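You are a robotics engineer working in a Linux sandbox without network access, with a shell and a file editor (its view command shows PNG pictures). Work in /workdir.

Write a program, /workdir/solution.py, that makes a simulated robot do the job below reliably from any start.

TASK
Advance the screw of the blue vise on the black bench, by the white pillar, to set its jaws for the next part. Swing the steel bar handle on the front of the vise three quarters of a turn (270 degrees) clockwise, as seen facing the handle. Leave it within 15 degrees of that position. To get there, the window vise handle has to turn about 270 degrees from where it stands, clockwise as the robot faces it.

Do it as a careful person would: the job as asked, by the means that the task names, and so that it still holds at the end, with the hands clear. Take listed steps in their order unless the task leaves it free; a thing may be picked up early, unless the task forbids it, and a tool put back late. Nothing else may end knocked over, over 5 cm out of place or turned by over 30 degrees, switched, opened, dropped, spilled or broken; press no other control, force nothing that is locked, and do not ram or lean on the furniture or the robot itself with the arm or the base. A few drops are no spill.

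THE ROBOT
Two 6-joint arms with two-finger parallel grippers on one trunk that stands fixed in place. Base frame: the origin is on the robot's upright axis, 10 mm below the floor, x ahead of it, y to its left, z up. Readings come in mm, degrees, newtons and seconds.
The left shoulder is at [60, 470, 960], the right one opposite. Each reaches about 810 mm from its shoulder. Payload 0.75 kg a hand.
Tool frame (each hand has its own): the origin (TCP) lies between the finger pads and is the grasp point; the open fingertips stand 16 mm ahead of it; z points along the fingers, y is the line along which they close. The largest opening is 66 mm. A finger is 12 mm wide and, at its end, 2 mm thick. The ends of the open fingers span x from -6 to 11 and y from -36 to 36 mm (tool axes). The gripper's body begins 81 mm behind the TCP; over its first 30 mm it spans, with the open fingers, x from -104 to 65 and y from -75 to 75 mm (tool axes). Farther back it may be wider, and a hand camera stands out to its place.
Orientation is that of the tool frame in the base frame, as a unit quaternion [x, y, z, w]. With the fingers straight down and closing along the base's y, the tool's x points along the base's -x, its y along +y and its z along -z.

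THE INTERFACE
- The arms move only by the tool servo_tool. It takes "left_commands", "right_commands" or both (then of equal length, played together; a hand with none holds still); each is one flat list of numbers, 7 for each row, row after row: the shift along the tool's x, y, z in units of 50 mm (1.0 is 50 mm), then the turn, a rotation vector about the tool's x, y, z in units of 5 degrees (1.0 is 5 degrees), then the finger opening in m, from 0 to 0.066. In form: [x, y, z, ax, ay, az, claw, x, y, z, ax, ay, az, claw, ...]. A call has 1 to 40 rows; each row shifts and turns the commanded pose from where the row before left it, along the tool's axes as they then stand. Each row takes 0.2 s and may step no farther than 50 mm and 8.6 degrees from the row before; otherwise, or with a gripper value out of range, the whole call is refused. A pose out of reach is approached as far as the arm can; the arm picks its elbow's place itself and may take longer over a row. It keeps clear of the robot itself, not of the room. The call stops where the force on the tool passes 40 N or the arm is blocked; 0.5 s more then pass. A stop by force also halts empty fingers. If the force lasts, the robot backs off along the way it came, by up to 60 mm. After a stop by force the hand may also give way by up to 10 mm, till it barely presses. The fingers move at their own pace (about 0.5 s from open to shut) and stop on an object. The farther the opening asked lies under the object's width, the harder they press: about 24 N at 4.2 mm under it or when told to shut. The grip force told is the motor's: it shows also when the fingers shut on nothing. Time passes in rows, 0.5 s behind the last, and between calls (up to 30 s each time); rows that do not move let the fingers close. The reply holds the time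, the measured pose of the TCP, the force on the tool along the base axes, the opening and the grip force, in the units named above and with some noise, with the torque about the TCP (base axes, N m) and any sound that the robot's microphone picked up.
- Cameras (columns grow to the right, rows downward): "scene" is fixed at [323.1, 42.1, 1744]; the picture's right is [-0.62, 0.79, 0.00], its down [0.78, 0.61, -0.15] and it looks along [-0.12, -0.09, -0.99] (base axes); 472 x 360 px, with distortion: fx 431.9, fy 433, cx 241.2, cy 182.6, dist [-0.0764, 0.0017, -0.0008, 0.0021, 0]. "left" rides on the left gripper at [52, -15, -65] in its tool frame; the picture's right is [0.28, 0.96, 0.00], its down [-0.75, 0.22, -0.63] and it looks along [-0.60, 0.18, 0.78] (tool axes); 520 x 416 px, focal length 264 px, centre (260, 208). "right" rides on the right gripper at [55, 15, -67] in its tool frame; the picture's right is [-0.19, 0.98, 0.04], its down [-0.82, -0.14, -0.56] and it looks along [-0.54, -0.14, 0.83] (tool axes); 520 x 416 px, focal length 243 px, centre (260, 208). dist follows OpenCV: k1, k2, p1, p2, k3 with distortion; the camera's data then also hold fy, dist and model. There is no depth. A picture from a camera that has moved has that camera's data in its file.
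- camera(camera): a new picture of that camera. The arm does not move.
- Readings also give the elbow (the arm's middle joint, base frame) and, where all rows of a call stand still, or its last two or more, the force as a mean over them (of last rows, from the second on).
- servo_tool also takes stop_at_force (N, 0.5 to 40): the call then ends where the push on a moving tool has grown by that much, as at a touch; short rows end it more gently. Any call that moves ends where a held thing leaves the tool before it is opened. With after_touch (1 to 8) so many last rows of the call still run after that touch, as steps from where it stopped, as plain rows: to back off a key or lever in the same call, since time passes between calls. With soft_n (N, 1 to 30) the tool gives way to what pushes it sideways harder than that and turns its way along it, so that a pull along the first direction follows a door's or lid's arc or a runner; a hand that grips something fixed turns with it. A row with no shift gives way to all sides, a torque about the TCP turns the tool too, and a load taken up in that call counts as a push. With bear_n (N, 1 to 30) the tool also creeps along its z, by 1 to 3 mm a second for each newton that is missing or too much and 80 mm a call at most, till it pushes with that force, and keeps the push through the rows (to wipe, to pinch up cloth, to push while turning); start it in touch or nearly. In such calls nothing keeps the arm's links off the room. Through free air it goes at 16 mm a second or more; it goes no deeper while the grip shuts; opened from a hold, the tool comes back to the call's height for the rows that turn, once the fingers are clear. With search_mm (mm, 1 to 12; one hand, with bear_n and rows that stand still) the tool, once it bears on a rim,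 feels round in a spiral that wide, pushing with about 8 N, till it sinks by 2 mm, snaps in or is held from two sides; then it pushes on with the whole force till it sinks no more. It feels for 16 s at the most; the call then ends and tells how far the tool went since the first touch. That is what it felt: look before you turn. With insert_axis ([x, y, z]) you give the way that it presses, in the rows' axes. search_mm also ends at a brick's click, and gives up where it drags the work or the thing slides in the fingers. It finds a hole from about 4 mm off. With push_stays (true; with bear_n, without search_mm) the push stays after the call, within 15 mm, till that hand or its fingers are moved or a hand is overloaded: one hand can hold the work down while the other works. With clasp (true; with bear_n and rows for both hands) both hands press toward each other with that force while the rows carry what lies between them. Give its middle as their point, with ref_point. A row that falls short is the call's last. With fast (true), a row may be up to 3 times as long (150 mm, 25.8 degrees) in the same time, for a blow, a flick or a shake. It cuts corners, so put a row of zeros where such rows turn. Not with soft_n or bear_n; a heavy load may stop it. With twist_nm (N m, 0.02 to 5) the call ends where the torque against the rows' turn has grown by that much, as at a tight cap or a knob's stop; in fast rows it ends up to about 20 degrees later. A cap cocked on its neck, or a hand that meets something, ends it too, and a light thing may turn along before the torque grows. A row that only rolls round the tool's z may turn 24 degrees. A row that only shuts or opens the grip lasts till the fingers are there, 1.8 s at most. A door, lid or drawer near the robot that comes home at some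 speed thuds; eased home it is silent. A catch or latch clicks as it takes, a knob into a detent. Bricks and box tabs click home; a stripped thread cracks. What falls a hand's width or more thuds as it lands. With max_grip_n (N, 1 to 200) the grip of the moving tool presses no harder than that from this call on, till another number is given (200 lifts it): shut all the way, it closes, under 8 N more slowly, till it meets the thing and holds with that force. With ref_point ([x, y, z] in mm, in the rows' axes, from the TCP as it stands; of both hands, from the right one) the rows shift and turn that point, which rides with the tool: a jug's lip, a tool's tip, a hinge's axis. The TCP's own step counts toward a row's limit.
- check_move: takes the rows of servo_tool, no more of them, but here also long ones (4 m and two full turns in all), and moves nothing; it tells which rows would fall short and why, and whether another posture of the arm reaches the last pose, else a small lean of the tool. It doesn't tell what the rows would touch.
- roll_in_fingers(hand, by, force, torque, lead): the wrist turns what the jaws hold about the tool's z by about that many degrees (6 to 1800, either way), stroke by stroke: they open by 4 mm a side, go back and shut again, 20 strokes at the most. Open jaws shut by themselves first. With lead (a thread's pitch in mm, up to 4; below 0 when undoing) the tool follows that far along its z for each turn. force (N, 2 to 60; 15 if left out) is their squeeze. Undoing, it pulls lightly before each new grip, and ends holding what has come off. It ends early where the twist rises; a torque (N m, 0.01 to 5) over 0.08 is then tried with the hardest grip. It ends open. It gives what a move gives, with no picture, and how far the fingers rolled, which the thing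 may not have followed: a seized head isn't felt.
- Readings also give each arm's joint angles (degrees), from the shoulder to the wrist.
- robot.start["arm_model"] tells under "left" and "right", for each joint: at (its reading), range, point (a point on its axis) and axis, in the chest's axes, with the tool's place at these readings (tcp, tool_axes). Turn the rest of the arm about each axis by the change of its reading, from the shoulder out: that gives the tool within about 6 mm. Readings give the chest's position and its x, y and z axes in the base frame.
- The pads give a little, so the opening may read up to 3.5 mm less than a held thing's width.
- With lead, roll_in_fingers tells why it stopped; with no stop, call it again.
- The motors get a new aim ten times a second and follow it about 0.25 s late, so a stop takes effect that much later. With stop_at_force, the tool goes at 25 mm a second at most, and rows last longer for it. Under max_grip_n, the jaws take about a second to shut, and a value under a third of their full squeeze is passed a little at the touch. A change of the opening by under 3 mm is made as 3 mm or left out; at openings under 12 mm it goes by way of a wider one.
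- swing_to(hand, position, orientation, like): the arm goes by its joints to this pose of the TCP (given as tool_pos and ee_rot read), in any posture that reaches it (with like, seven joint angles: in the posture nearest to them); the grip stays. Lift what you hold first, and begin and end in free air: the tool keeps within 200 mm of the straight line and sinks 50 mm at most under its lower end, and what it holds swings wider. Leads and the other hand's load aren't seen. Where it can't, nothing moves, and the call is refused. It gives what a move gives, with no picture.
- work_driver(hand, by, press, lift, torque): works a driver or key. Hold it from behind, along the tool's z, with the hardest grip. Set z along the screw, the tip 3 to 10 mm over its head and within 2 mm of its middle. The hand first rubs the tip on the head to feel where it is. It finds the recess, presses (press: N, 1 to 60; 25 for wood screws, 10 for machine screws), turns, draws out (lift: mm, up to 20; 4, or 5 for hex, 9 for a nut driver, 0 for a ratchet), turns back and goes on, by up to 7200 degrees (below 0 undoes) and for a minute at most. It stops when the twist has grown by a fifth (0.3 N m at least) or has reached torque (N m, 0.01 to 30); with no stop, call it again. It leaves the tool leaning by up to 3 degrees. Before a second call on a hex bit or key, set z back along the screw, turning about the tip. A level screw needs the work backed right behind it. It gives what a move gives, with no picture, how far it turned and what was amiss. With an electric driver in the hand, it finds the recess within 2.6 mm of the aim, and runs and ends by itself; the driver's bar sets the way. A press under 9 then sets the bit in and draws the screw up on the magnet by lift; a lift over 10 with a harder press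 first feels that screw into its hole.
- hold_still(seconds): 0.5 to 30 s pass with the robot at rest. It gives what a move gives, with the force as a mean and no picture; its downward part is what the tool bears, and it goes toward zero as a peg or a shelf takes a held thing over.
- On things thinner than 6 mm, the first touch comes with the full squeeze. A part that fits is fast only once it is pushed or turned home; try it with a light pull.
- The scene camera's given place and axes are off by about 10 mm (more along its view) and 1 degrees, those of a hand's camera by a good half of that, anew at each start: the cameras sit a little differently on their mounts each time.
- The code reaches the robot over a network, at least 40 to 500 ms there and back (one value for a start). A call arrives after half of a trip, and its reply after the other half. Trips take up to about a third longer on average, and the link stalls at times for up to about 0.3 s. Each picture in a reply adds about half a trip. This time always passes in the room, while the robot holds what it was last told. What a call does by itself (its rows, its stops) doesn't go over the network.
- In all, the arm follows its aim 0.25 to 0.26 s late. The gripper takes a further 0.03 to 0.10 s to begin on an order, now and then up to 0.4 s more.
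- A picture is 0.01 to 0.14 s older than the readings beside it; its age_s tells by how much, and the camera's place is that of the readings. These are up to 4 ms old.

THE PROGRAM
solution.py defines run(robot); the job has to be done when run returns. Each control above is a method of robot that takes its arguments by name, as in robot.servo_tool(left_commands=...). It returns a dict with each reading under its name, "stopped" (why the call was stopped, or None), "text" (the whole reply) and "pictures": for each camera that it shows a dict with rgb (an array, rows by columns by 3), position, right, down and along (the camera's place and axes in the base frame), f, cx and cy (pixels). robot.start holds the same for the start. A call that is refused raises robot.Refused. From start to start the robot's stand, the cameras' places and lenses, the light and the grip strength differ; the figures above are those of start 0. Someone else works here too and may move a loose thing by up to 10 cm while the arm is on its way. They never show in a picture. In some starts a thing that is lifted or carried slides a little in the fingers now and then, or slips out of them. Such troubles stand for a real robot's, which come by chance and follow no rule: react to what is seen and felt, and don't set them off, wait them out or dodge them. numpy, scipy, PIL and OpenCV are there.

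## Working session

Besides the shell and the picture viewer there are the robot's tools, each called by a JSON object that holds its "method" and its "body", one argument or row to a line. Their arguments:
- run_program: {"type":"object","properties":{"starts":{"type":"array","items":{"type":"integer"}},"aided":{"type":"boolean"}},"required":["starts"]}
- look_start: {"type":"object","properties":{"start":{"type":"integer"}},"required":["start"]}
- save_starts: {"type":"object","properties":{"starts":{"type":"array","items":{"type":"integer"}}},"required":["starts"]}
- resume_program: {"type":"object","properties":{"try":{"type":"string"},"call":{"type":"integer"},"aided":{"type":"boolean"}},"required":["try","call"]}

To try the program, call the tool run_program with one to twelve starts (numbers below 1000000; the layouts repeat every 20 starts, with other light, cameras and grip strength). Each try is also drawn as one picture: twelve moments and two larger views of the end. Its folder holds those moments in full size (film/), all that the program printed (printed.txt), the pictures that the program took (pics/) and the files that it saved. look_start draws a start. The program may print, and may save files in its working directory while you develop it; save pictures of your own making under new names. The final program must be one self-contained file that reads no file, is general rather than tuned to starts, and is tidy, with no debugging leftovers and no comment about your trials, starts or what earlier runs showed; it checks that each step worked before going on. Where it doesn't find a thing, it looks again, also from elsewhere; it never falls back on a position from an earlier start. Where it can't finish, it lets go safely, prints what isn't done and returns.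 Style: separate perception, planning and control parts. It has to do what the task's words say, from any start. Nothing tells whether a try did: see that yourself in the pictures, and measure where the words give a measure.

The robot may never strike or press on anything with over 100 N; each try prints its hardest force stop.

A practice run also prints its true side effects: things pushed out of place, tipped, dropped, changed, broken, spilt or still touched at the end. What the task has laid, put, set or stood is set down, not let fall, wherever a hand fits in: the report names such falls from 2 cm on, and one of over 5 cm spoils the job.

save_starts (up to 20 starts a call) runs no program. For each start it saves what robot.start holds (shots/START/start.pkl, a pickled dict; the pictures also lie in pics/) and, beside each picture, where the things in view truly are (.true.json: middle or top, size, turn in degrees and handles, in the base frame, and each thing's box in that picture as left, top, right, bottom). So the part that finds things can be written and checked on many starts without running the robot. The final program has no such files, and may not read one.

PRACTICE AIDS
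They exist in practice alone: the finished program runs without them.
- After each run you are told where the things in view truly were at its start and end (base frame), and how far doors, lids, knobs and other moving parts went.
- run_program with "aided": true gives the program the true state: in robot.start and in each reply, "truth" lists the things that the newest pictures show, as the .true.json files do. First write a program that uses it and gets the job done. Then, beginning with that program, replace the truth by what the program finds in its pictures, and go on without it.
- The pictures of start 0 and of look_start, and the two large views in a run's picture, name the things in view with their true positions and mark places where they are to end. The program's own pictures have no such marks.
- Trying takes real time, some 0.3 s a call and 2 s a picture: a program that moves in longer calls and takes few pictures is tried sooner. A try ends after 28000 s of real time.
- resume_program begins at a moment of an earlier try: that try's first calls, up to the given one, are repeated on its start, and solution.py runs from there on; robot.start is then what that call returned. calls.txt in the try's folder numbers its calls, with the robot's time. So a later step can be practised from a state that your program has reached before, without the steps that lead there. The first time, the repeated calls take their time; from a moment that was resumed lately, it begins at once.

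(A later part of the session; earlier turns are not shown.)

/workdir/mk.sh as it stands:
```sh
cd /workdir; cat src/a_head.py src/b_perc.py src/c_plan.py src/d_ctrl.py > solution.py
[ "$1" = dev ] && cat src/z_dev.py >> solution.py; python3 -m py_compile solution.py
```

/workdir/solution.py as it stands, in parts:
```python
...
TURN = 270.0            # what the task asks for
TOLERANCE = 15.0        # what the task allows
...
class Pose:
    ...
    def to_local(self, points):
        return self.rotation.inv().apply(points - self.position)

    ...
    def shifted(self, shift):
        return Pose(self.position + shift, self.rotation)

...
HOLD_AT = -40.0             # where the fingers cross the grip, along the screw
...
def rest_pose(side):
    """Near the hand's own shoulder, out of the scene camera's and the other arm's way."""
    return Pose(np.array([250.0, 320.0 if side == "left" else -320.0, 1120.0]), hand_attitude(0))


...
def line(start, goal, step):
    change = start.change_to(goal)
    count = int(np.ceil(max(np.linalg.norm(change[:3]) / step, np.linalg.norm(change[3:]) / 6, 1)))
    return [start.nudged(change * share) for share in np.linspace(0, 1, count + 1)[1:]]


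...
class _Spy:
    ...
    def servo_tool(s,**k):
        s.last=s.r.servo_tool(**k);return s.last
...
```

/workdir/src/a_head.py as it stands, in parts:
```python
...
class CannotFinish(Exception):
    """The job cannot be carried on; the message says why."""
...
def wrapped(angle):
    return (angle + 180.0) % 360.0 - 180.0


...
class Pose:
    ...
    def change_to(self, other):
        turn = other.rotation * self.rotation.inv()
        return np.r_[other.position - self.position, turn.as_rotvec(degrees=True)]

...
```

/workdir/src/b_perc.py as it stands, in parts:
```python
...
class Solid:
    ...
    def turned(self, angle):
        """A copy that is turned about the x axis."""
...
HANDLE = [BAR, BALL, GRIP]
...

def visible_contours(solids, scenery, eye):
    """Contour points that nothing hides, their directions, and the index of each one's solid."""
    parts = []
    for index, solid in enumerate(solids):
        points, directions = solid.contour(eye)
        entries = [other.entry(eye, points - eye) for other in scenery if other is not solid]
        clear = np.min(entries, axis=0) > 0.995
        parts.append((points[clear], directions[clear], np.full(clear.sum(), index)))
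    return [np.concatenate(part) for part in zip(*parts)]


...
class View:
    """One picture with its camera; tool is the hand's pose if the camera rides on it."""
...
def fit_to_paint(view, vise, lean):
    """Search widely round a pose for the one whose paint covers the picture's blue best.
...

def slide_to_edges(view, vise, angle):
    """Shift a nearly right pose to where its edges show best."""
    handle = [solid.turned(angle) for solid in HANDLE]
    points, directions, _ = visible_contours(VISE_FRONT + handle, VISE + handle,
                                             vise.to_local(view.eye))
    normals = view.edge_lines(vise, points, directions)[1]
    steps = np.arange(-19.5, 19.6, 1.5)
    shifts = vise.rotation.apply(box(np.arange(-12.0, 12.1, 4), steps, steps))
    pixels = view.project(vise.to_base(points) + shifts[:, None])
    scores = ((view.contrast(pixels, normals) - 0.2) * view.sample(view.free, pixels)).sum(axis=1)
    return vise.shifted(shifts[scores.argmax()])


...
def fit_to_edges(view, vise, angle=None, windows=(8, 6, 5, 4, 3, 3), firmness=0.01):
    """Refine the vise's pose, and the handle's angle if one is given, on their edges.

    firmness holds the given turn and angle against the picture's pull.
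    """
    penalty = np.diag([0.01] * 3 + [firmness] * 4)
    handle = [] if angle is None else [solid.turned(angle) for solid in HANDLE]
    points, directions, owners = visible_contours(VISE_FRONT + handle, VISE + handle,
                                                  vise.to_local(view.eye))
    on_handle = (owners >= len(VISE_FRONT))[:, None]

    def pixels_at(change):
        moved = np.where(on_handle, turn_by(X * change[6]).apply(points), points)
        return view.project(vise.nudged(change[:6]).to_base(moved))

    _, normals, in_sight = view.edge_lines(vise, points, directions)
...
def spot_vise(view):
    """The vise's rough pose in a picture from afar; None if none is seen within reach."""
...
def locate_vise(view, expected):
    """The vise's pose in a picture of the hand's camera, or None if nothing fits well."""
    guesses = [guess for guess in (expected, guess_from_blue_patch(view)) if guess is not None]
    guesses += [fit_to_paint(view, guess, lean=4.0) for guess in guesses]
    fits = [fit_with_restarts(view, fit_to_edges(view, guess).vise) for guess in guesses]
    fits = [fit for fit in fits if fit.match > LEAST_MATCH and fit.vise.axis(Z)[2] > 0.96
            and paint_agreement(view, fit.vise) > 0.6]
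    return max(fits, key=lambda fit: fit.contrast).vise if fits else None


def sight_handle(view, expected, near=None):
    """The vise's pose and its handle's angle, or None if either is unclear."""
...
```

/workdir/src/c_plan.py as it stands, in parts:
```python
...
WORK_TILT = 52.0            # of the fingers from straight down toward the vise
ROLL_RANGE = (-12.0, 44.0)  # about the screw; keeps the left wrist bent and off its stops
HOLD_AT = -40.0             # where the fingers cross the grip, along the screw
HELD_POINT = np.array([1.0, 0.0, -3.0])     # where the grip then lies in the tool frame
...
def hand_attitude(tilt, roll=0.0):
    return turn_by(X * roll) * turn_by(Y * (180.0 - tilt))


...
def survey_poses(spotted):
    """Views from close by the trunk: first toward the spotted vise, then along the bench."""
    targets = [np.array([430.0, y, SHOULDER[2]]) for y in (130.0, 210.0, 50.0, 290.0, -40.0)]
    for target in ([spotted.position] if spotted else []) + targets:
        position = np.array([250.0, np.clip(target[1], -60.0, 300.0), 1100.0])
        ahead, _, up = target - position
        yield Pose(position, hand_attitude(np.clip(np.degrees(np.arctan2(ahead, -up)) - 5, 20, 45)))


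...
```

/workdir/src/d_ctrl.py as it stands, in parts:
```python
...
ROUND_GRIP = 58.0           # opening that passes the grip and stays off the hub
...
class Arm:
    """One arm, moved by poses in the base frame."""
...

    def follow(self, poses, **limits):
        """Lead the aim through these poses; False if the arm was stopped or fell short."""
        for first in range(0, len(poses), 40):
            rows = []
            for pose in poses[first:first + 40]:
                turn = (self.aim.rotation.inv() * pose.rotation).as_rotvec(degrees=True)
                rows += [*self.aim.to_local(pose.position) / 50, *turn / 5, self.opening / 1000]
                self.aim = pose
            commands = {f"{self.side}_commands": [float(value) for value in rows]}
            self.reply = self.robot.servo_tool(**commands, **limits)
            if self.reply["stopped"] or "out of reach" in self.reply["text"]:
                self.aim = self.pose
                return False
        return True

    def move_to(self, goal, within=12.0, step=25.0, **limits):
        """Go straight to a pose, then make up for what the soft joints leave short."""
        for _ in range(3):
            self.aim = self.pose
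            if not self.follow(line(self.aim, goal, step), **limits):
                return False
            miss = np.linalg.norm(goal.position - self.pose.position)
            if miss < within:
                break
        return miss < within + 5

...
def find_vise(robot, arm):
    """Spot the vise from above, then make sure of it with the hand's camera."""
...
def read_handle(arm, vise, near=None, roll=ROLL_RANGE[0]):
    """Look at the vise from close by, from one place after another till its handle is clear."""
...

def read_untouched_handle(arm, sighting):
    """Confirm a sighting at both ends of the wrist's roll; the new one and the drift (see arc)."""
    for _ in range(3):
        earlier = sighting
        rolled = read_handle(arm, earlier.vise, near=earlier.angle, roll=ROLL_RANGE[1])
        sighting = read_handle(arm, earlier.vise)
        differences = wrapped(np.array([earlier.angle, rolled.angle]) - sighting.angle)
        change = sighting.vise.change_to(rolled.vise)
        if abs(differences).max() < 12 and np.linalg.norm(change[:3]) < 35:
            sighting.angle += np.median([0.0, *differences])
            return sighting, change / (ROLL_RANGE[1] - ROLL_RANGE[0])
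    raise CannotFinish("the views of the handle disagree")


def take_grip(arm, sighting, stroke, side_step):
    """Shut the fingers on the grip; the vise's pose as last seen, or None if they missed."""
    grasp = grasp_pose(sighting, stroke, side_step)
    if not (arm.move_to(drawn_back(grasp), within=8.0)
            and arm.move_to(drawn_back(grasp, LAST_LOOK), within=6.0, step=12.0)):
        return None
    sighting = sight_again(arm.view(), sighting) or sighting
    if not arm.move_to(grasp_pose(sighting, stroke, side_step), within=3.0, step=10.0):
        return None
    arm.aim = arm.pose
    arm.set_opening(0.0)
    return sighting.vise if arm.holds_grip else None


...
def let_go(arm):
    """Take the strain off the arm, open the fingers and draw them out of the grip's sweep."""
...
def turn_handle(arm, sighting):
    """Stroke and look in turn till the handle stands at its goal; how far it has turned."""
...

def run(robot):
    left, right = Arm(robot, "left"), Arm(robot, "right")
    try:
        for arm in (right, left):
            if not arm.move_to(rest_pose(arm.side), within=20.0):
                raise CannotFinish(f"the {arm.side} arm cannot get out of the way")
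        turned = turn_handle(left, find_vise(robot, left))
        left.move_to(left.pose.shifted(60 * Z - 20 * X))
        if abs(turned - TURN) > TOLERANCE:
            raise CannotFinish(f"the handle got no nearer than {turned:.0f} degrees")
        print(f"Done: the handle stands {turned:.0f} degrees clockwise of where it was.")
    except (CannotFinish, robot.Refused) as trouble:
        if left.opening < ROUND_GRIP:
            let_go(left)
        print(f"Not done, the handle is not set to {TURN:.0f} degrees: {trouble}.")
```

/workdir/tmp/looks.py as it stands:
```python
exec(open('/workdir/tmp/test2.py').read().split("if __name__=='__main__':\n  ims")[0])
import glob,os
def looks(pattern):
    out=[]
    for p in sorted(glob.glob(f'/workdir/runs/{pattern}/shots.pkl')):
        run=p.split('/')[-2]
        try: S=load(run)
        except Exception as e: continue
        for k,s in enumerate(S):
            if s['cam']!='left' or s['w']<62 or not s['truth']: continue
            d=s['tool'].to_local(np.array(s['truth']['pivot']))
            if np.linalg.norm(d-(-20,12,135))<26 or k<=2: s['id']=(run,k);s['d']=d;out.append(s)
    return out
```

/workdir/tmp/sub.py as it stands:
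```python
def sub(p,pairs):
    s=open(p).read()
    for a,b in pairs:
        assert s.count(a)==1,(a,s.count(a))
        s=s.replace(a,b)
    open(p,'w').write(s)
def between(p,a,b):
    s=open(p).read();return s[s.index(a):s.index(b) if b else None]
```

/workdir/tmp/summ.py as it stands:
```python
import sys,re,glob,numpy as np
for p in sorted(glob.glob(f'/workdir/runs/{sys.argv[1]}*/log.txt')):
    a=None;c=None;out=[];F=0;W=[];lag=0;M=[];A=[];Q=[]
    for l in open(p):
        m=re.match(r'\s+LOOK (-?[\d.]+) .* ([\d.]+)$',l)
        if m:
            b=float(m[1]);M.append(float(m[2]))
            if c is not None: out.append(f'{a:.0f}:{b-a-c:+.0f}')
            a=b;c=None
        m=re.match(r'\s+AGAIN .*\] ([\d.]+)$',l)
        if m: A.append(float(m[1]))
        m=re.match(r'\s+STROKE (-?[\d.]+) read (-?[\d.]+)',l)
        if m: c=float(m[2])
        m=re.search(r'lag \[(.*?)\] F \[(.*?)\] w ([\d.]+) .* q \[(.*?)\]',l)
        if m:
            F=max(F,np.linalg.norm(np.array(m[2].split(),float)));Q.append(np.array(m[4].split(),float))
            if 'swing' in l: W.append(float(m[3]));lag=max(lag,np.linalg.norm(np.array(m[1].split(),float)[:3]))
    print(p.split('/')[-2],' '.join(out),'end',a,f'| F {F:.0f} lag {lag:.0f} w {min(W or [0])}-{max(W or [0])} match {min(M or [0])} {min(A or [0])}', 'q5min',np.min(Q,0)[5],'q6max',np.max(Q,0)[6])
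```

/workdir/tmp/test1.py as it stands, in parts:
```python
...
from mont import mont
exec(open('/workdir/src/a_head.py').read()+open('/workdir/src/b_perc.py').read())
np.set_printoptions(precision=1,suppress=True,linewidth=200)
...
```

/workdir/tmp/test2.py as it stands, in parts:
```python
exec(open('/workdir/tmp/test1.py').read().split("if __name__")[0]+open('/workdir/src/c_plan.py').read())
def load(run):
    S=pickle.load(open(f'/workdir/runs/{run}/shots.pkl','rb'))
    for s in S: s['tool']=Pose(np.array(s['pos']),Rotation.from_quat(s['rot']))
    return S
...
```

```bash
cd /workdir && python3 - <<'EOF'
exec(open('/workdir/tmp/sub.py').read())
p='src/b_perc.py'
sub(p,[
('''def visible_contours(''','''def handle_at(angle):
    """The handle's solids at an angle; none while the angle is unknown."""
    return [] if angle is None else [solid.turned(angle) for solid in HANDLE]


def visible_contours('''),
('''def slide_to_edges(view, vise, angle):
    """Shift a nearly right pose to where its edges show best."""
    handle = [solid.turned(angle) for solid in HANDLE]
''','''def slide_to_edges(view, vise, angle=None):
    """Shift a nearly right pose to where its edges show best."""
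    handle = handle_at(angle)
'''),
("    handle = [] if angle is None else [solid.turned(angle) for solid in HANDLE]\n","    handle = handle_at(angle)\n"),
("    handle = [solid.turned(angle) for solid in HANDLE]\n","    handle = handle_at(angle)\n"),
("guesses += [fit_to_paint(view, guess, lean=4.0) for guess in guesses]","guesses += [slide_to_edges(view, fit_to_paint(view, guess, lean=4.0)) for guess in guesses]"),
])
sub('src/c_plan.py',[
('''        position = np.array([250.0, np.clip(target[1], -60.0, 300.0), 1100.0])
        ahead, _, up = target - position
        yield Pose(position, hand_attitude(np.clip(np.degrees(np.arctan2(ahead, -up)) - 5, 20, 45)))
''','''        position = np.array([250.0, np.clip(target[1] - 10, -60.0, 300.0), 1100.0])
        ahead, _, up = target - position
        tilt = np.clip(np.degrees(np.arctan2(ahead, -up)) - 2, 20, WORK_TILT)
        yield Pose(position, hand_attitude(tilt))
'''),("HOLD_AT = -40.0","HOLD_AT = -42.0")])
EOF
cat > tmp/t12.py <<'EOF'
exec(open('/workdir/tmp/looks.py').read())
from multiprocessing import Pool
def one(p):
    run=p.split('/')[-2];S=load(run);out=[run];sp=spot_vise(View(S[0]['pic']))
    ref=[s['fit'][0] for s in S[2:] if s.get('fit')][1]
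    for vise in (sp,None):
        s=S[1];t0=time.time();e=sight_handle(View(s['pic'],s['tool']),vise);dt=time.time()-t0
        out.append('NONE' if e is None else f"| {e.angle:.1f} {e.vise.position-ref} p{e.vise.rotation.as_rotvec(degrees=True)[1]:.0f} {e.match:.2f} {dt:.1f}s")
    return out
with Pool() as p:
    for r in p.map(one,sorted(sum([glob.glob(f'/workdir/runs/{a}*/shots.pkl') for a in sys.argv[1:]],[]))): print(*r)
EOF
OMP_NUM_THREADS=1 timeout 570 python3 tmp/t12.py 009 010
```

```text
009_start100 | 0.1 [8.4 4.6 1.4] p-5 0.84 3.8s | 0.1 [8.4 4.6 1.4] p-5 0.84 2.1s
009_start101 | 0.1 [-1.  -0.3 -1.4] p-1 0.80 3.6s | 0.1 [-1.  -0.3 -1.4] p-1 0.80 2.0s
009_start102 | 0.7 [ 3.  -0.9 -4.9] p-3 0.85 3.6s | 0.7 [ 3.  -0.9 -4.9] p-3 0.85 2.2s
009_start103 | 1.0 [-8.3 -4.2 -9.7] p3 0.90 3.7s | 1.0 [-8.3 -4.2 -9.7] p3 0.91 2.0s
009_start105 | 1.0 [-10.7  -8.6  -1.8] p2 0.87 3.4s | 1.0 [-10.7  -8.6  -1.8] p2 0.87 2.1s
009_start106 | 0.8 [ 5.8  1.1 -0.7] p-2 0.90 3.7s | 0.8 [ 5.8  1.1 -0.7] p-2 0.90 2.2s
009_start108 | -10.4 [10.   0.5  5.9] p-6 0.74 3.4s | -10.3 [10.   0.5  6. ] p-6 0.74 2.0s
009_start110 | 0.2 [ 0.1  1.6 -0.5] p-1 0.90 3.6s | 0.2 [ 0.   1.6 -0.5] p-1 0.90 2.1s
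009_start111 | 0.7 [ 5.9  3.  -2.7] p-3 0.88 3.6s | 0.7 [ 5.7  3.  -2.6] p-3 0.89 1.9s
009_start112 | 0.5 [ 0.3  5.7 -5.1] p-3 0.87 3.6s | 0.4 [-0.1  5.5 -4.8] p-3 0.88 2.2s
009_start4 | 0.8 [-3.3 -4.8 -3.9] p1 0.92 3.7s | 0.8 [-3.3 -4.8 -3.9] p1 0.92 2.1s
009_start7 NONE NONE
010_start104 | 0.7 [-2.3 -4.5 -1.4] p1 0.88 3.6s | 0.7 [-2.3 -4.5 -1.4] p1 0.88 2.0s
010_start107 | 1.1 [ 8.1 -1.  -1.9] p-3 0.83 3.5s | 1.1 [ 8.1 -1.  -1.9] p-3 0.83 2.0s
010_start109 | -1.9 [ 3.2 -5.9 -6.1] p-3 0.82 3.6s | -1.9 [ 3.  -5.9 -6. ] p-3 0.85 2.1s
010_start113 | -0.7 [ 5.  -0.9  6.3] p-3 0.83 3.6s | -7.0 [10.7  0.8 10.1] p-3 0.69 2.1s
010_start114 | 0.5 [-1.7 -5.1  5.1] p1 0.87 3.6s | 0.5 [-1.7 -5.1  5.1] p1 0.87 2.1s
010_start115 | 0.7 [-6.7 -5.6  0.7] p2 0.83 2.1s | 0.7 [-6.7 -5.6  0.7] p2 0.83 2.1s
010_start116 | -12.7 [ 5.7 -9.8 15.9] p8 0.76 3.7s | -12.7 [ 5.7 -9.8 15.9] p8 0.76 2.1s
010_start117 | 0.8 [-2.3 -3.1 -0.5] p-0 0.86 3.7s | 0.8 [-2.3 -3.1 -0.5] p-0 0.86 2.2s
010_start118 | 1.3 [ 4.7 -5.9  2.8] p-1 0.83 3.6s | 1.3 [ 4.7 -5.9  2.8] p-1 0.83 2.2s
010_start119 | 0.1 [ 8.3 -2.1  4.1] p-4 0.83 3.7s | 0.1 [ 8.3 -2.1  4.1] p-4 0.83 2.1s
010_start203 | 0.4 [-7.  -3.6 -9.1] p2 0.92 3.7s | 0.4 [-7.  -3.6 -9.1] p2 0.92 2.1s
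010_start211 | 0.6 [ 7.9  5.  -2.9] p-4 0.83 3.7s | 0.7 [ 7.7  5.  -2.9] p-4 0.85 2.1s
```

```bash
cd /workdir && python3 - <<'EOF'
exec(open('/workdir/tmp/sub.py').read())
sub('src/b_perc.py',[("guesses += [slide_to_edges(view, fit_to_paint(view, guess, lean=4.0)) for guess in guesses]","guesses += [fit_to_paint(view, guess, lean=4.0) for guess in guesses]"),
("def slide_to_edges(view, vise, angle=None):","def slide_to_edges(view, vise, angle):")])
p='src/d_ctrl.py'
sub(p,[(between(p,"def read_untouched_handle","def take_grip"),'''def read_untouched_handle(arm, sighting):
    """Confirm a sighting at both ends of the wrist's roll; the new one and the drift (see arc)."""
    for _ in range(3):
        rolled = read_handle(arm, sighting.vise, near=sighting.angle, roll=ROLL_RANGE[1])
        sighting = read_handle(arm, rolled.vise)
        difference = wrapped(rolled.angle - sighting.angle)
        change = sighting.vise.change_to(rolled.vise)
        if abs(difference) < 8 and np.linalg.norm(change[:3]) < 35:
            sighting.angle += difference / 2
            return sighting, change / (ROLL_RANGE[1] - ROLL_RANGE[0])
    raise CannotFinish("the views of the handle disagree")


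''')])
EOF
bash mk.sh dev; awk 'length>100' src/[a-d]*.py
```

```text
(no output)
```

{"method": "run_program", "body": {
  "starts": [1007,1008,1016,1009,1019,1015,1018,1001,1003,1013,1011,1005]
}}

```text
start 1007: the program ran to its end; ended at 139 s after 85 calls; force stops 0; side effects: none; picture: runs/011_start1007/film.png
truly, at the start (base frame, mm): window vise handle middle [383.0, 158.0, 962.0], turned to 0.0 degrees (shut 0.0, open 3600.0); window vise jaw middle [444.0, 178.0, 991.0], slid to 0.0 (shut 0.0, open 50.0); combination wrench middle [620.0, -28.0, 901.0], turned 2.0 degrees; combination wrench middle [653.0, -174.0, 900.0], turned 62.0 degrees
truly, at the end (base frame, mm): window vise handle middle [385.0, 173.0, 975.0], turned to 266.1 degrees (shut 0.0, open 3600.0); window vise jaw middle [447.0, 179.0, 991.0], slid to 3.7 (shut 0.0, open 50.0); combination wrench middle [601.0, -410.0, 900.0], turned 39.0 degrees
truly, parts that move: window vise handle turns from 0 (shut) to 3600 (open) degrees: 0 at the start, 0 to 266.1 on the way, 266.1 at the end; window vise jaw slides from 0 (shut) to 50 (open) mm: 0 at the start, 0 to 3.7 on the way, 3.7 at the end
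The handle has turned 53 of 270 degrees.
The handle has turned 101 of 270 degrees.
The handle has turned 137 of 270 degrees.
The handle has turned 178 of 270 degrees.
The handle has turned 223 of 270 degrees.
The handle has turned 266 of 270 degrees.
Done: the handle stands 266 degrees clockwise of where it was.

start 1008: the program ran to its end; ended at 140 s after 86 calls; force stops 0; side effects: none; picture: runs/011_start1008/film.png
truly, at the start (base frame, mm): window vise handle middle [405.0, 139.0, 957.0], turned to 0.0 degrees (shut 0.0, open 3600.0); window vise jaw middle [466.0, 159.0, 987.0], slid to 0.0 (shut 0.0, open 50.0); combination wrench middle [647.0, -172.0, 895.0], turned 16.0 degrees; combination wrench middle [643.0, -47.0, 896.0], turned 2.0 degrees
truly, at the end (base frame, mm): window vise handle middle [407.0, 153.0, 971.0], turned to 266.9 degrees (shut 0.0, open 3600.0); window vise jaw middle [469.0, 159.0, 987.0], slid to 3.7 (shut 0.0, open 50.0)
truly, parts that move: window vise handle turns from 0 (shut) to 3600 (open) degrees: 0 at the start, 0 to 266.9 on the way, 266.9 at the end; window vise jaw slides from 0 (shut) to 50 (open) mm: 0 at the start, 0 to 3.7 on the way, 3.7 at the end
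The handle has turned 50 of 270 degrees.
The handle has turned 95 of 270 degrees.
The handle has turned 135 of 270 degrees.
The handle has turned 173 of 270 degrees.
The handle has turned 219 of 270 degrees.
The handle has turned 267 of 270 degrees.
Done: the handle stands 267 degrees clockwise of where it was.

start 1016: the program ran to its end; ended at 151 s after 89 calls; force stops 0; side effects: none; picture: runs/011_start1016/film.png
truly, at the start (base frame, mm): window vise handle middle [464.0, 69.0, 958.0], turned to 0.0 degrees (shut 0.0, open 3600.0); window vise jaw middle [527.0, 78.0, 987.0], slid to 0.0 (shut 0.0, open 50.0); combination wrench middle [664.0, -156.0, 897.0], turned -8.0 degrees; combination wrench middle [668.0, -275.0, 896.0], turned -48.0 degrees
truly, at the end (base frame, mm): window vise handle middle [469.0, 83.0, 972.0], turned to 269.4 degrees (shut 0.0, open 3600.0); window vise jaw middle [531.0, 78.0, 987.0], slid to 3.7 (shut 0.0, open 50.0)
truly, parts that move: window vise handle turns from 0 (shut) to 3600 (open) degrees: 0 at the start, 0 to 269.4 on the way, 269.4 at the end; window vise jaw slides from 0 (shut) to 50 (open) mm: 0 at the start, 0 to 3.7 on the way, 3.7 at the end
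The handle has turned 51 of 270 degrees.
The handle has turned 105 of 270 degrees.
The handle has turned 159 of 270 degrees.
The handle has turned 211 of 270 degrees.
The handle has turned 240 of 270 degrees.
The handle has turned 269 of 270 degrees.
Done: the handle stands 269 degrees clockwise of where it was.

start 1009: the program ran to its end; ended at 148 s after 91 calls; force stops 0; side effects: none; picture: runs/011_start1009/film.png
truly, at the start (base frame, mm): window vise handle middle [449.0, 57.0, 970.0], turned to 0.0 degrees (shut 0.0, open 3600.0); window vise jaw middle [512.0, 70.0, 1000.0], slid to 0.0 (shut 0.0, open 50.0); combination wrench middle [644.0, -307.0, 908.0], turned 12.0 degrees; combination wrench middle [675.0, -189.0, 909.0], turned -11.0 degrees
truly, at the end (base frame, mm): window vise handle middle [453.0, 72.0, 984.0], turned to 266.7 degrees (shut 0.0, open 3600.0); window vise jaw middle [516.0, 70.0, 1000.0], slid to 3.7 (shut 0.0, open 50.0)
truly, parts that move: window vise handle turns from 0 (shut) to 3600 (open) degrees: 0 at the start, 0 to 266.7 on the way, 266.7 at the end; window vise jaw slides from 0 (shut) to 50 (open) mm: 0 at the start, 0 to 3.7 on the way, 3.7 at the end
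The handle has turned 46 of 270 degrees.
The handle has turned 90 of 270 degrees.
The handle has turned 135 of 270 degrees.
The handle has turned 175 of 270 degrees.
The handle has turned 215 of 270 degrees.
The handle has turned 267 of 270 degrees.
Done: the handle stands 267 degrees clockwise of where it was.

start 1019: the program ran to its end; ended at 155 s after 88 calls; force stops 0; side effects: none; picture: runs/011_start1019/film.png
truly, at the start (base frame, mm): window vise handle middle [458.0, 69.0, 964.0], turned to 0.0 degrees (shut 0.0, open 3600.0); window vise jaw middle [522.0, 78.0, 994.0], slid to 0.0 (shut 0.0, open 50.0); combination wrench middle [594.0, -380.0, 903.0], turned 26.0 degrees; combination wrench middle [650.0, -201.0, 904.0], turned 14.0 degrees
truly, at the end (base frame, mm): window vise handle middle [463.0, 83.0, 978.0], turned to 265.6 degrees (shut 0.0, open 3600.0); window vise jaw middle [525.0, 78.0, 994.0], slid to 3.7 (shut 0.0, open 50.0); combination wrench middle [594.0, -380.0, 903.0], turned 26.0 degrees
truly, parts that move: window vise handle turns from 0 (shut) to 3600 (open) degrees: 0 at the start, 0 to 265.6 on the way, 265.6 at the end; window vise jaw slides from 0 (shut) to 50 (open) mm: 0 at the start, 0 to 3.7 on the way, 3.7 at the end
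The handle has turned 50 of 270 degrees.
The handle has turned 102 of 270 degrees.
The handle has turned 157 of 270 degrees.
The handle has turned 192 of 270 degrees.
The handle has turned 230 of 270 degrees.
The handle has turned 266 of 270 degrees.
Done: the handle stands 266 degrees clockwise of where it was.

start 1015: the program ran to its end; ended at 164 s after 88 calls; force stops 0; side effects: none; picture: runs/011_start1015/film.png
truly, at the start (base frame, mm): window vise handle middle [359.0, 138.0, 971.0], turned to 0.0 degrees (shut 0.0, open 3600.0); window vise jaw middle [420.0, 158.0, 1000.0], slid to 0.0 (shut 0.0, open 50.0); combination wrench middle [611.0, -67.0, 910.0], turned 18.0 degrees; combination wrench middle [638.0, -234.0, 909.0], turned 71.0 degrees
truly, at the end (base frame, mm): window vise handle middle [362.0, 151.0, 985.0], turned to 272.0 degrees (shut 0.0, open 3600.0); window vise jaw middle [424.0, 159.0, 1000.0], slid to 3.8 (shut 0.0, open 50.0)
truly, parts that move: window vise handle turns from 0 (shut) to 3600 (open) degrees: 0 at the start, 0 to 272 on the way, 272 at the end; window vise jaw slides from 0 (shut) to 50 (open) mm: 0 at the start, 0 to 3.8 on the way, 3.8 at the end
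The handle has turned 54 of 270 degrees.
The handle has turned 103 of 270 degrees.
The handle has turned 155 of 270 degrees.
The handle has turned 193 of 270 degrees.
The handle has turned 231 of 270 degrees.
The handle has turned 273 of 270 degrees.
Done: the handle stands 273 degrees clockwise of where it was.

start 1018: the program ran to its end; ended at 140 s after 85 calls; force stops 0; side effects: none; picture: runs/011_start1018/film.png
truly, at the start (base frame, mm): window vise handle middle [367.0, 145.0, 964.0], turned to 0.0 degrees (shut 0.0, open 3600.0); window vise jaw middle [428.0, 166.0, 993.0], slid to 0.0 (shut 0.0, open 50.0); combination wrench middle [576.0, -162.0, 902.0], turned -24.0 degrees; combination wrench middle [598.0, -82.0, 903.0], turned -16.0 degrees
truly, at the end (base frame, mm): window vise handle middle [369.0, 160.0, 978.0], turned to 267.3 degrees (shut 0.0, open 3600.0); window vise jaw middle [431.0, 167.0, 993.0], slid to 3.7 (shut 0.0, open 50.0); combination wrench middle [576.0, -162.0, 902.0], turned -24.0 degrees
truly, parts that move: window vise handle turns from 0 (shut) to 3600 (open) degrees: 0 at the start, 0 to 267.3 on the way, 267.3 at the end; window vise jaw slides from 0 (shut) to 50 (open) mm: 0 at the start, 0 to 3.7 on the way, 3.7 at the end
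The handle has turned 55 of 270 degrees.
The handle has turned 94 of 270 degrees.
The handle has turned 137 of 270 degrees.
The handle has turned 176 of 270 degrees.
The handle has turned 218 of 270 degrees.
The handle has turned 268 of 270 degrees.
Done: the handle stands 268 degrees clockwise of where it was.

start 1001: the program ran to its end; ended at 139 s after 87 calls; force stops 0; side effects: none; picture: runs/011_start1001/film.png
truly, at the start (base frame, mm): window vise handle middle [392.0, 88.0, 959.0], turned to 0.0 degrees (shut 0.0, open 3600.0); window vise jaw middle [456.0, 99.0, 988.0], slid to 0.0 (shut 0.0, open 50.0); combination wrench middle [600.0, -131.0, 898.0], turned -7.0 degrees; combination wrench middle [623.0, -268.0, 897.0], turned 36.0 degrees; combination wrench middle [580.0, -430.0, 898.0], turned -17.0 degrees
truly, at the end (base frame, mm): window vise handle middle [397.0, 101.0, 973.0], turned to 271.0 degrees (shut 0.0, open 3600.0); window vise jaw middle [459.0, 99.0, 988.0], slid to 3.8 (shut 0.0, open 50.0); combination wrench middle [580.0, -430.0, 898.0], turned -17.0 degrees; combination wrench middle [623.0, -268.0, 897.0], turned 36.0 degrees
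truly, parts that move: window vise handle turns from 0 (shut) to 3600 (open) degrees: 0 at the start, 0 to 271 on the way, 271 at the end; window vise jaw slides from 0 (shut) to 50 (open) mm: 0 at the start, 0 to 3.8 on the way, 3.8 at the end
The handle has turned 52 of 270 degrees.
The handle has turned 106 of 270 degrees.
The handle has turned 156 of 270 degrees.
The handle has turned 192 of 270 degrees.
The handle has turned 230 of 270 degrees.
The handle has turned 272 of 270 degrees.
Done: the handle stands 272 degrees clockwise of where it was.

start 1003: the program ran to its end; ended at 153 s after 88 calls; force stops 0; side effects: none; picture: runs/011_start1003/film.png
truly, at the start (base frame, mm): window vise handle middle [456.0, 99.0, 973.0], turned to 0.0 degrees (shut 0.0, open 3600.0); window vise jaw middle [518.0, 117.0, 1003.0], slid to 0.0 (shut 0.0, open 50.0)
truly, at the end (base frame, mm): window vise handle middle [459.0, 113.0, 987.0], turned to 269.0 degrees (shut 0.0, open 3600.0); window vise jaw middle [521.0, 117.0, 1003.0], slid to 3.7 (shut 0.0, open 50.0)
truly, parts that move: window vise handle turns from 0 (shut) to 3600 (open) degrees: 0 at the start, 0 to 269 on the way, 269 at the end; window vise jaw slides from 0 (shut) to 50 (open) mm: 0 at the start, 0 to 3.7 on the way, 3.7 at the end
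The handle has turned 49 of 270 degrees.
The handle has turned 104 of 270 degrees.
The handle has turned 157 of 270 degrees.
The handle has turned 192 of 270 degrees.
The handle has turned 228 of 270 degrees.
The handle has turned 268 of 270 degrees.
Done: the handle stands 268 degrees clockwise of where it was.

start 1013: the program ran to its end; ended at 144 s after 85 calls; force stops 0; side effects: none; picture: runs/011_start1013/film.png
truly, at the start (base frame, mm): window vise handle middle [384.0, 131.0, 974.0], turned to 0.0 degrees (shut 0.0, open 3600.0); window vise jaw middle [447.0, 143.0, 1004.0], slid to 0.0 (shut 0.0, open 50.0); combination wrench middle [585.0, -103.0, 913.0], turned -1.0 degrees; combination wrench middle [585.0, -208.0, 912.0], turned 6.0 degrees
truly, at the end (base frame, mm): window vise handle middle [388.0, 145.0, 988.0], turned to 269.7 degrees (shut 0.0, open 3600.0); window vise jaw middle [451.0, 143.0, 1004.0], slid to 3.7 (shut 0.0, open 50.0); combination wrench middle [581.0, -395.0, 913.0], turned 46.0 degrees; combination wrench middle [585.0, -208.0, 912.0], turned 6.0 degrees
truly, parts that move: window vise handle turns from 0 (shut) to 3600 (open) degrees: 0 at the start, 0 to 269.7 on the way, 269.7 at the end; window vise jaw slides from 0 (shut) to 50 (open) mm: 0 at the start, 0 to 3.7 on the way, 3.7 at the end
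The handle has turned 51 of 270 degrees.
The handle has turned 99 of 270 degrees.
The handle has turned 137 of 270 degrees.
The handle has turned 179 of 270 degrees.
The handle has turned 221 of 270 degrees.
The handle has turned 270 of 270 degrees.
Done: the handle stands 270 degrees clockwise of where it was.

start 1011: the program ran to its end; ended at 144 s after 87 calls; force stops 0; side effects: none; picture: runs/011_start1011/film.png
truly, at the start (base frame, mm): window vise handle middle [449.0, 127.0, 962.0], turned to 0.0 degrees (shut 0.0, open 3600.0); window vise jaw middle [511.0, 144.0, 992.0], slid to 0.0 (shut 0.0, open 50.0); combination wrench middle [633.0, -264.0, 901.0], turned 47.0 degrees
truly, at the end (base frame, mm): window vise handle middle [452.0, 140.0, 976.0], turned to 271.3 degrees (shut 0.0, open 3600.0); window vise jaw middle [515.0, 144.0, 992.0], slid to 3.8 (shut 0.0, open 50.0); combination wrench middle [623.0, -393.0, 901.0], turned 48.0 degrees
truly, parts that move: window vise handle turns from 0 (shut) to 3600 (open) degrees: 0 at the start, 0 to 271.3 on the way, 271.3 at the end; window vise jaw slides from 0 (shut) to 50 (open) mm: 0 at the start, 0 to 3.8 on the way, 3.8 at the end
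The handle has turned 55 of 270 degrees.
The handle has turned 106 of 270 degrees.
The handle has turned 155 of 270 degrees.
The handle has turned 191 of 270 degrees.
The handle has turned 229 of 270 degrees.
The handle has turned 272 of 270 degrees.
Done: the handle stands 272 degrees clockwise of where it was.

start 1005: the program ran to its end; ended at 118 s after 74 calls; force stops 0; side effects: none; picture: runs/011_start1005/film.png
truly, at the start (base frame, mm): window vise handle middle [370.0, 148.0, 973.0], turned to 0.0 degrees (shut 0.0, open 3600.0); window vise jaw middle [432.0, 165.0, 1003.0], slid to 0.0 (shut 0.0, open 50.0); combination wrench middle [624.0, -64.0, 913.0], turned 5.0 degrees; combination wrench middle [610.0, -235.0, 912.0], turned 0.0 degrees
truly, at the end (base frame, mm): window vise handle middle [373.0, 161.0, 987.0], turned to 271.4 degrees (shut 0.0, open 3600.0); window vise jaw middle [436.0, 166.0, 1003.0], slid to 3.8 (shut 0.0, open 50.0); combination wrench middle [610.0, -235.0, 912.0], turned 0.0 degrees; combination wrench middle [621.0, -358.0, 912.0], turned -6.0 degrees; socket middle [630.0, -446.0, 926.0], turned 61.0 degrees
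truly, parts that move: window vise handle turns from 0 (shut) to 3600 (open) degrees: 0 at the start, 0 to 271.4 on the way, 271.4 at the end; window vise jaw slides from 0 (shut) to 50 (open) mm: 0 at the start, 0 to 3.8 on the way, 3.8 at the end
The handle has turned 55 of 270 degrees.
The handle has turned 110 of 270 degrees.
The handle has turned 161 of 270 degrees.
The handle has turned 214 of 270 degrees.
The handle has turned 271 of 270 degrees.
Done: the handle stands 271 degrees clockwise of where it was.
```

```bash
cd /workdir && python3 tmp/summ.py 011; python3 - <<'EOF'
exec(open('/workdir/tmp/sub.py').read())
p='src/d_ctrl.py'
sub(p,[(between(p,"def run(robot)",None),'''def park(arm):
    if not any(arm.move_to(rest_pose(arm.side), within=20.0) for _ in range(2)):
        raise CannotFinish(f"the {arm.side} arm cannot get out of the way")


def run(robot):
    left, right = Arm(robot, "left"), Arm(robot, "right")
    step = "turning the handle"
    try:
        park(right)
        park(left)
        turned = turn_handle(left, find_vise(robot, left))
        if abs(turned - TURN) > TOLERANCE:
            raise CannotFinish(f"it stands at {turned:.0f} of {TURN:.0f} degrees")
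        step = "drawing the hand away"
        left.move_to(left.pose.shifted(60 * Z - 20 * X), within=20.0)
        park(left)
        print(f"Done: the handle stands {turned:.0f} degrees clockwise of where it was.")
    except (CannotFinish, robot.Refused) as trouble:
        if left.opening < ROUND_GRIP:
            let_go(left)
        print(f"Not done with {step}: {trouble}.")
'''),
('''            rows = []
            for pose in poses[first:first + 40]:
                turn = (self.aim.rotation.inv() * pose.rotation).as_rotvec(degrees=True)
                rows += [*self.aim.to_local(pose.position) / 50, *turn / 5, self.opening / 1000]
                self.aim = pose
            commands = {f"{self.side}_commands": [float(value) for value in rows]}
            self.reply = self.robot.servo_tool(**commands, **limits)
''','''            rows, aim = [], self.aim
            for pose in poses[first:first + 40]:
                turn = (aim.rotation.inv() * pose.rotation).as_rotvec(degrees=True)
                rows += [*aim.to_local(pose.position) / 50, *turn / 5, self.opening / 1000]
                aim = pose
            commands = {f"{self.side}_commands": [float(value) for value in rows]}
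            self.reply, self.aim = self.robot.servo_tool(**commands), aim
'''),
("def follow(self, poses, **limits):","def follow(self, poses):"),
("step=25.0, **limits):","step=25.0):"),
("line(self.aim, goal, step), **limits)","line(self.aim, goal, step))"),
])
EOF
cat > src/z_fault.py <<'EOF'

_count=dict(grip=0,swing=0,look=0)
_tg2=take_grip
def take_grip(arm,s,stroke,side):
    _count['grip']+=1
    global HOLD_AT
    keep=HOLD_AT
    if _count['grip']==2: HOLD_AT=-90.0;print('inject: short grasp')
    try: return _tg2(arm,s,stroke,side)
    finally: HOLD_AT=keep
_sg2=swing_grip
def swing_grip(arm,vise,drift,stroke,exact):
    _count['swing']+=1
    if _count['swing']==3: drift=drift+np.array([0,0,-45,0,0,0])/stroke;print('inject: bad arc')
    if exact and not _count.get('over'): _count['over']=1;stroke+=18;print('inject: overshoot')
    return _sg2(arm,vise,drift,stroke,exact)
_sh2=sight_handle
def sight_handle(v,e,near=None):
    _count['look']+=1
    r=_sh2(v,e,near)
    if _count['look'] in (1,2,3,5,7,8,11,12,15,16): print('inject: no sighting, had',r and round(r.angle,1));return None
    return r
EOF
bash mk.sh dev; cat src/z_fault.py >> solution.py; grep -n "camera" runs/011_start1015/calls.txt | head -14
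```

```text
011_start1001 1:+1 52:+3 106:+1 156:+1 192:+2 230:+3 end 271.8 | F 24 lag 5 w 14.8-15.9 match 0.71 0.66 q5min 35.0 q6max 130.0
011_start1003 1:-4 50:-0 105:+1 159:+1 194:-3 229:-3 end 269.4 | F 30 lag 7 w 16.1-17.4 match 0.72 0.68 q5min 37.0 q6max 128.0
011_start1005 0:-2 55:+2 110:+2 162:+0 215:+2 end 271.7 | F 23 lag 6 w 16.8-17.7 match 0.77 0.74 q5min 42.0 q6max 135.0
011_start1007 -0:+1 52:-2 101:-3 137:-3 178:-1 223:-3 end 266.0 | F 23 lag 5 w 15.6-17.0 match 0.77 0.68 q5min 45.0 q6max 143.0
011_start1008 1:+1 51:-3 96:+1 135:-3 173:-3 220:-2 end 267.3 | F 29 lag 11 w 14.3-15.2 match 0.78 0.7 q5min 43.0 q6max 137.0
011_start1009 1:-2 46:+5 91:+3 136:-0 176:+0 215:-2 end 267.3 | F 31 lag 7 w 17.1-17.7 match 0.81 0.74 q5min 36.0 q6max 119.0
011_start1011 -0:+7 55:-1 106:-4 155:-3 191:-1 228:+0 end 271.7 | F 18 lag 7 w 13.6-15.0 match 0.77 0.7 q5min 39.0 q6max 129.0
011_start1013 0:-1 51:-2 99:-3 137:-2 179:-3 221:-2 end 270.3 | F 24 lag 6 w 14.8-15.1 match 0.76 0.74 q5min 38.0 q6max 139.0
011_start1015 -0:+0 54:-2 103:-1 155:+0 193:+0 231:+4 end 272.6 | F 22 lag 5 w 14.0-14.6 match 0.71 0.71 q5min 47.0 q6max 132.0
011_start1016 1:-1 52:+2 105:+4 159:+1 212:+1 241:-1 end 269.7 | F 24 lag 5 w 14.3-15.0 match 0.8 0.74 q5min 30.0 q6max 121.0
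011_start1018 -0:+1 54:-9 94:+1 136:-3 176:-2 218:-1 end 267.6 | F 24 lag 7 w 16.3-17.9 match 0.74 0.65 q5min 47.0 q6max 137.0
011_start1019 -0:-0 50:+1 102:+2 157:-2 192:+1 230:-4 end 266.1 | F 26 lag 4 w 14.3-15.2 match 0.73 0.67 q5min 31.0 q6max 126.0
3:3 5.4 s camera
5:5 9.2 s camera
7:7 14.8 s camera
9:9 20.9 s camera
14:14 29.1 s camera
17:17 34.0 s camera
22:22 44.7 s camera
26:26 51.7 s camera
29:29 56.6 s camera
34:34 66.9 s camera
38:38 74.2 s camera
42:42 80.5 s camera
47:47 91.4 s camera
51:51 99.1 s camera
```

{"method": "run_program", "body": {
  "starts": [15,16,18],
  "aided": true
}}

```text
start 15: the program ran to its end; ended at 236 s after 134 calls; force stops 0; side effects: none; picture: runs/012_start15/film.png
truly, at the start (base frame, mm): window vise handle middle [359.0, 138.0, 971.0], turned to 0.0 degrees (shut 0.0, open 3600.0); window vise jaw middle [420.0, 158.0, 1000.0], slid to 0.0 (shut 0.0, open 50.0); combination wrench middle [611.0, -67.0, 910.0], turned 18.0 degrees; combination wrench middle [638.0, -234.0, 909.0], turned 71.0 degrees
truly, at the end (base frame, mm): window vise handle middle [361.0, 152.0, 985.0], turned to 269.3 degrees (shut 0.0, open 3600.0); window vise jaw middle [424.0, 159.0, 1000.0], slid to 3.7 (shut 0.0, open 50.0)
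truly, parts that move: window vise handle turns from 0 (shut) to 3600 (open) degrees: 0 at the start, 0 to 290.5 on the way, 269.3 at the end; window vise jaw slides from 0 (shut) to 50 (open) mm: 0 at the start, 0 to 4 on the way, 3.7 at the end
inject: no sighting, had 0.5
inject: no sighting, had 1.0
inject: no sighting, had 0.4
inject: no sighting, had 0.0
inject: no sighting, had 0.7
inject: no sighting, had -0.3
The handle has turned 56 of 270 degrees.
inject: short grasp
MISSED
inject: no sighting, had 56.4
inject: no sighting, had 55.9
The handle has turned 56 of 270 degrees.
The handle has turned 83 of 270 degrees.
inject: bad arc
inject: no sighting, had 104.4
inject: no sighting, had 104.5
The handle has turned 104 of 270 degrees.
The handle has turned 166 of 270 degrees.
The handle has turned 220 of 270 degrees.
inject: overshoot
The handle has turned 290 of 270 degrees.
The handle has turned 269 of 270 degrees.
Done: the handle stands 269 degrees clockwise of where it was.

start 16: the program ran to its end; ended at 258 s after 152 calls; force stops 0; side effects: none; picture: runs/012_start16/film.png
truly, at the start (base frame, mm): window vise handle middle [464.0, 69.0, 958.0], turned to 0.0 degrees (shut 0.0, open 3600.0); window vise jaw middle [527.0, 78.0, 987.0], slid to 0.0 (shut 0.0, open 50.0); combination wrench middle [664.0, -156.0, 897.0], turned -8.0 degrees; combination wrench middle [668.0, -275.0, 896.0], turned -48.0 degrees
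truly, at the end (base frame, mm): window vise handle middle [469.0, 83.0, 972.0], turned to 269.1 degrees (shut 0.0, open 3600.0); window vise jaw middle [531.0, 78.0, 987.0], slid to 3.7 (shut 0.0, open 50.0)
truly, parts that move: window vise handle turns from 0 (shut) to 3600 (open) degrees: 0 at the start, 0 to 285.2 on the way, 269.1 at the end; window vise jaw slides from 0 (shut) to 50 (open) mm: 0 at the start, 0 to 4 on the way, 3.7 at the end
inject: no sighting, had 0.6
inject: no sighting, had 0.0
inject: no sighting, had 0.9
inject: no sighting, had 6.3
inject: no sighting, had 0.8
inject: no sighting, had 0.5
The handle has turned 54 of 270 degrees.
inject: short grasp
MISSED
inject: no sighting, had 54.5
inject: no sighting, had 54.9
The handle has turned 53 of 270 degrees.
The handle has turned 78 of 270 degrees.
inject: bad arc
inject: no sighting, had 100.8
inject: no sighting, had 100.9
The handle has turned 100 of 270 degrees.
The handle has turned 145 of 270 degrees.
The handle has turned 187 of 270 degrees.
The handle has turned 228 of 270 degrees.
inject: overshoot
The handle has turned 285 of 270 degrees.
The handle has turned 269 of 270 degrees.
Done: the handle stands 269 degrees clockwise of where it was.

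start 18: the program ran to its end; ended at 25 s after 13 calls; force stops 0; side effects: none; picture: runs/012_start18/film.png
truly, at the start (base frame, mm): window vise handle middle [367.0, 145.0, 964.0], turned to 0.0 degrees (shut 0.0, open 3600.0); window vise jaw middle [428.0, 166.0, 993.0], slid to 0.0 (shut 0.0, open 50.0); combination wrench middle [576.0, -162.0, 902.0], turned -24.0 degrees; combination wrench middle [598.0, -82.0, 903.0], turned -16.0 degrees
truly, at the end (base frame, mm): window vise handle middle [367.0, 145.0, 964.0], turned to 0.0 degrees (shut 0.0, open 3600.0); window vise jaw middle [428.0, 166.0, 993.0], slid to 0.0 (shut 0.0, open 50.0); combination wrench middle [576.0, -162.0, 902.0], turned -24.0 degrees; combination wrench middle [598.0, -82.0, 903.0], turned -16.0 degrees; combination wrench middle [630.0, -421.0, 903.0], turned 66.0 degrees
truly, parts that move: window vise handle turns from 0 (shut) to 3600 (open) degrees: 0 at the start, 0 to 0 on the way, 0 at the end; window vise jaw slides from 0 (shut) to 50 (open) mm: 0 at the start, 0 to 0 on the way, 0 at the end
inject: no sighting, had 0.9
inject: no sighting, had 0.7
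inject: no sighting, had 0.0
LOOK NONE 4
LOOK NONE 5
inject: no sighting, had None
Not done with turning the handle: the vise was not found.
```

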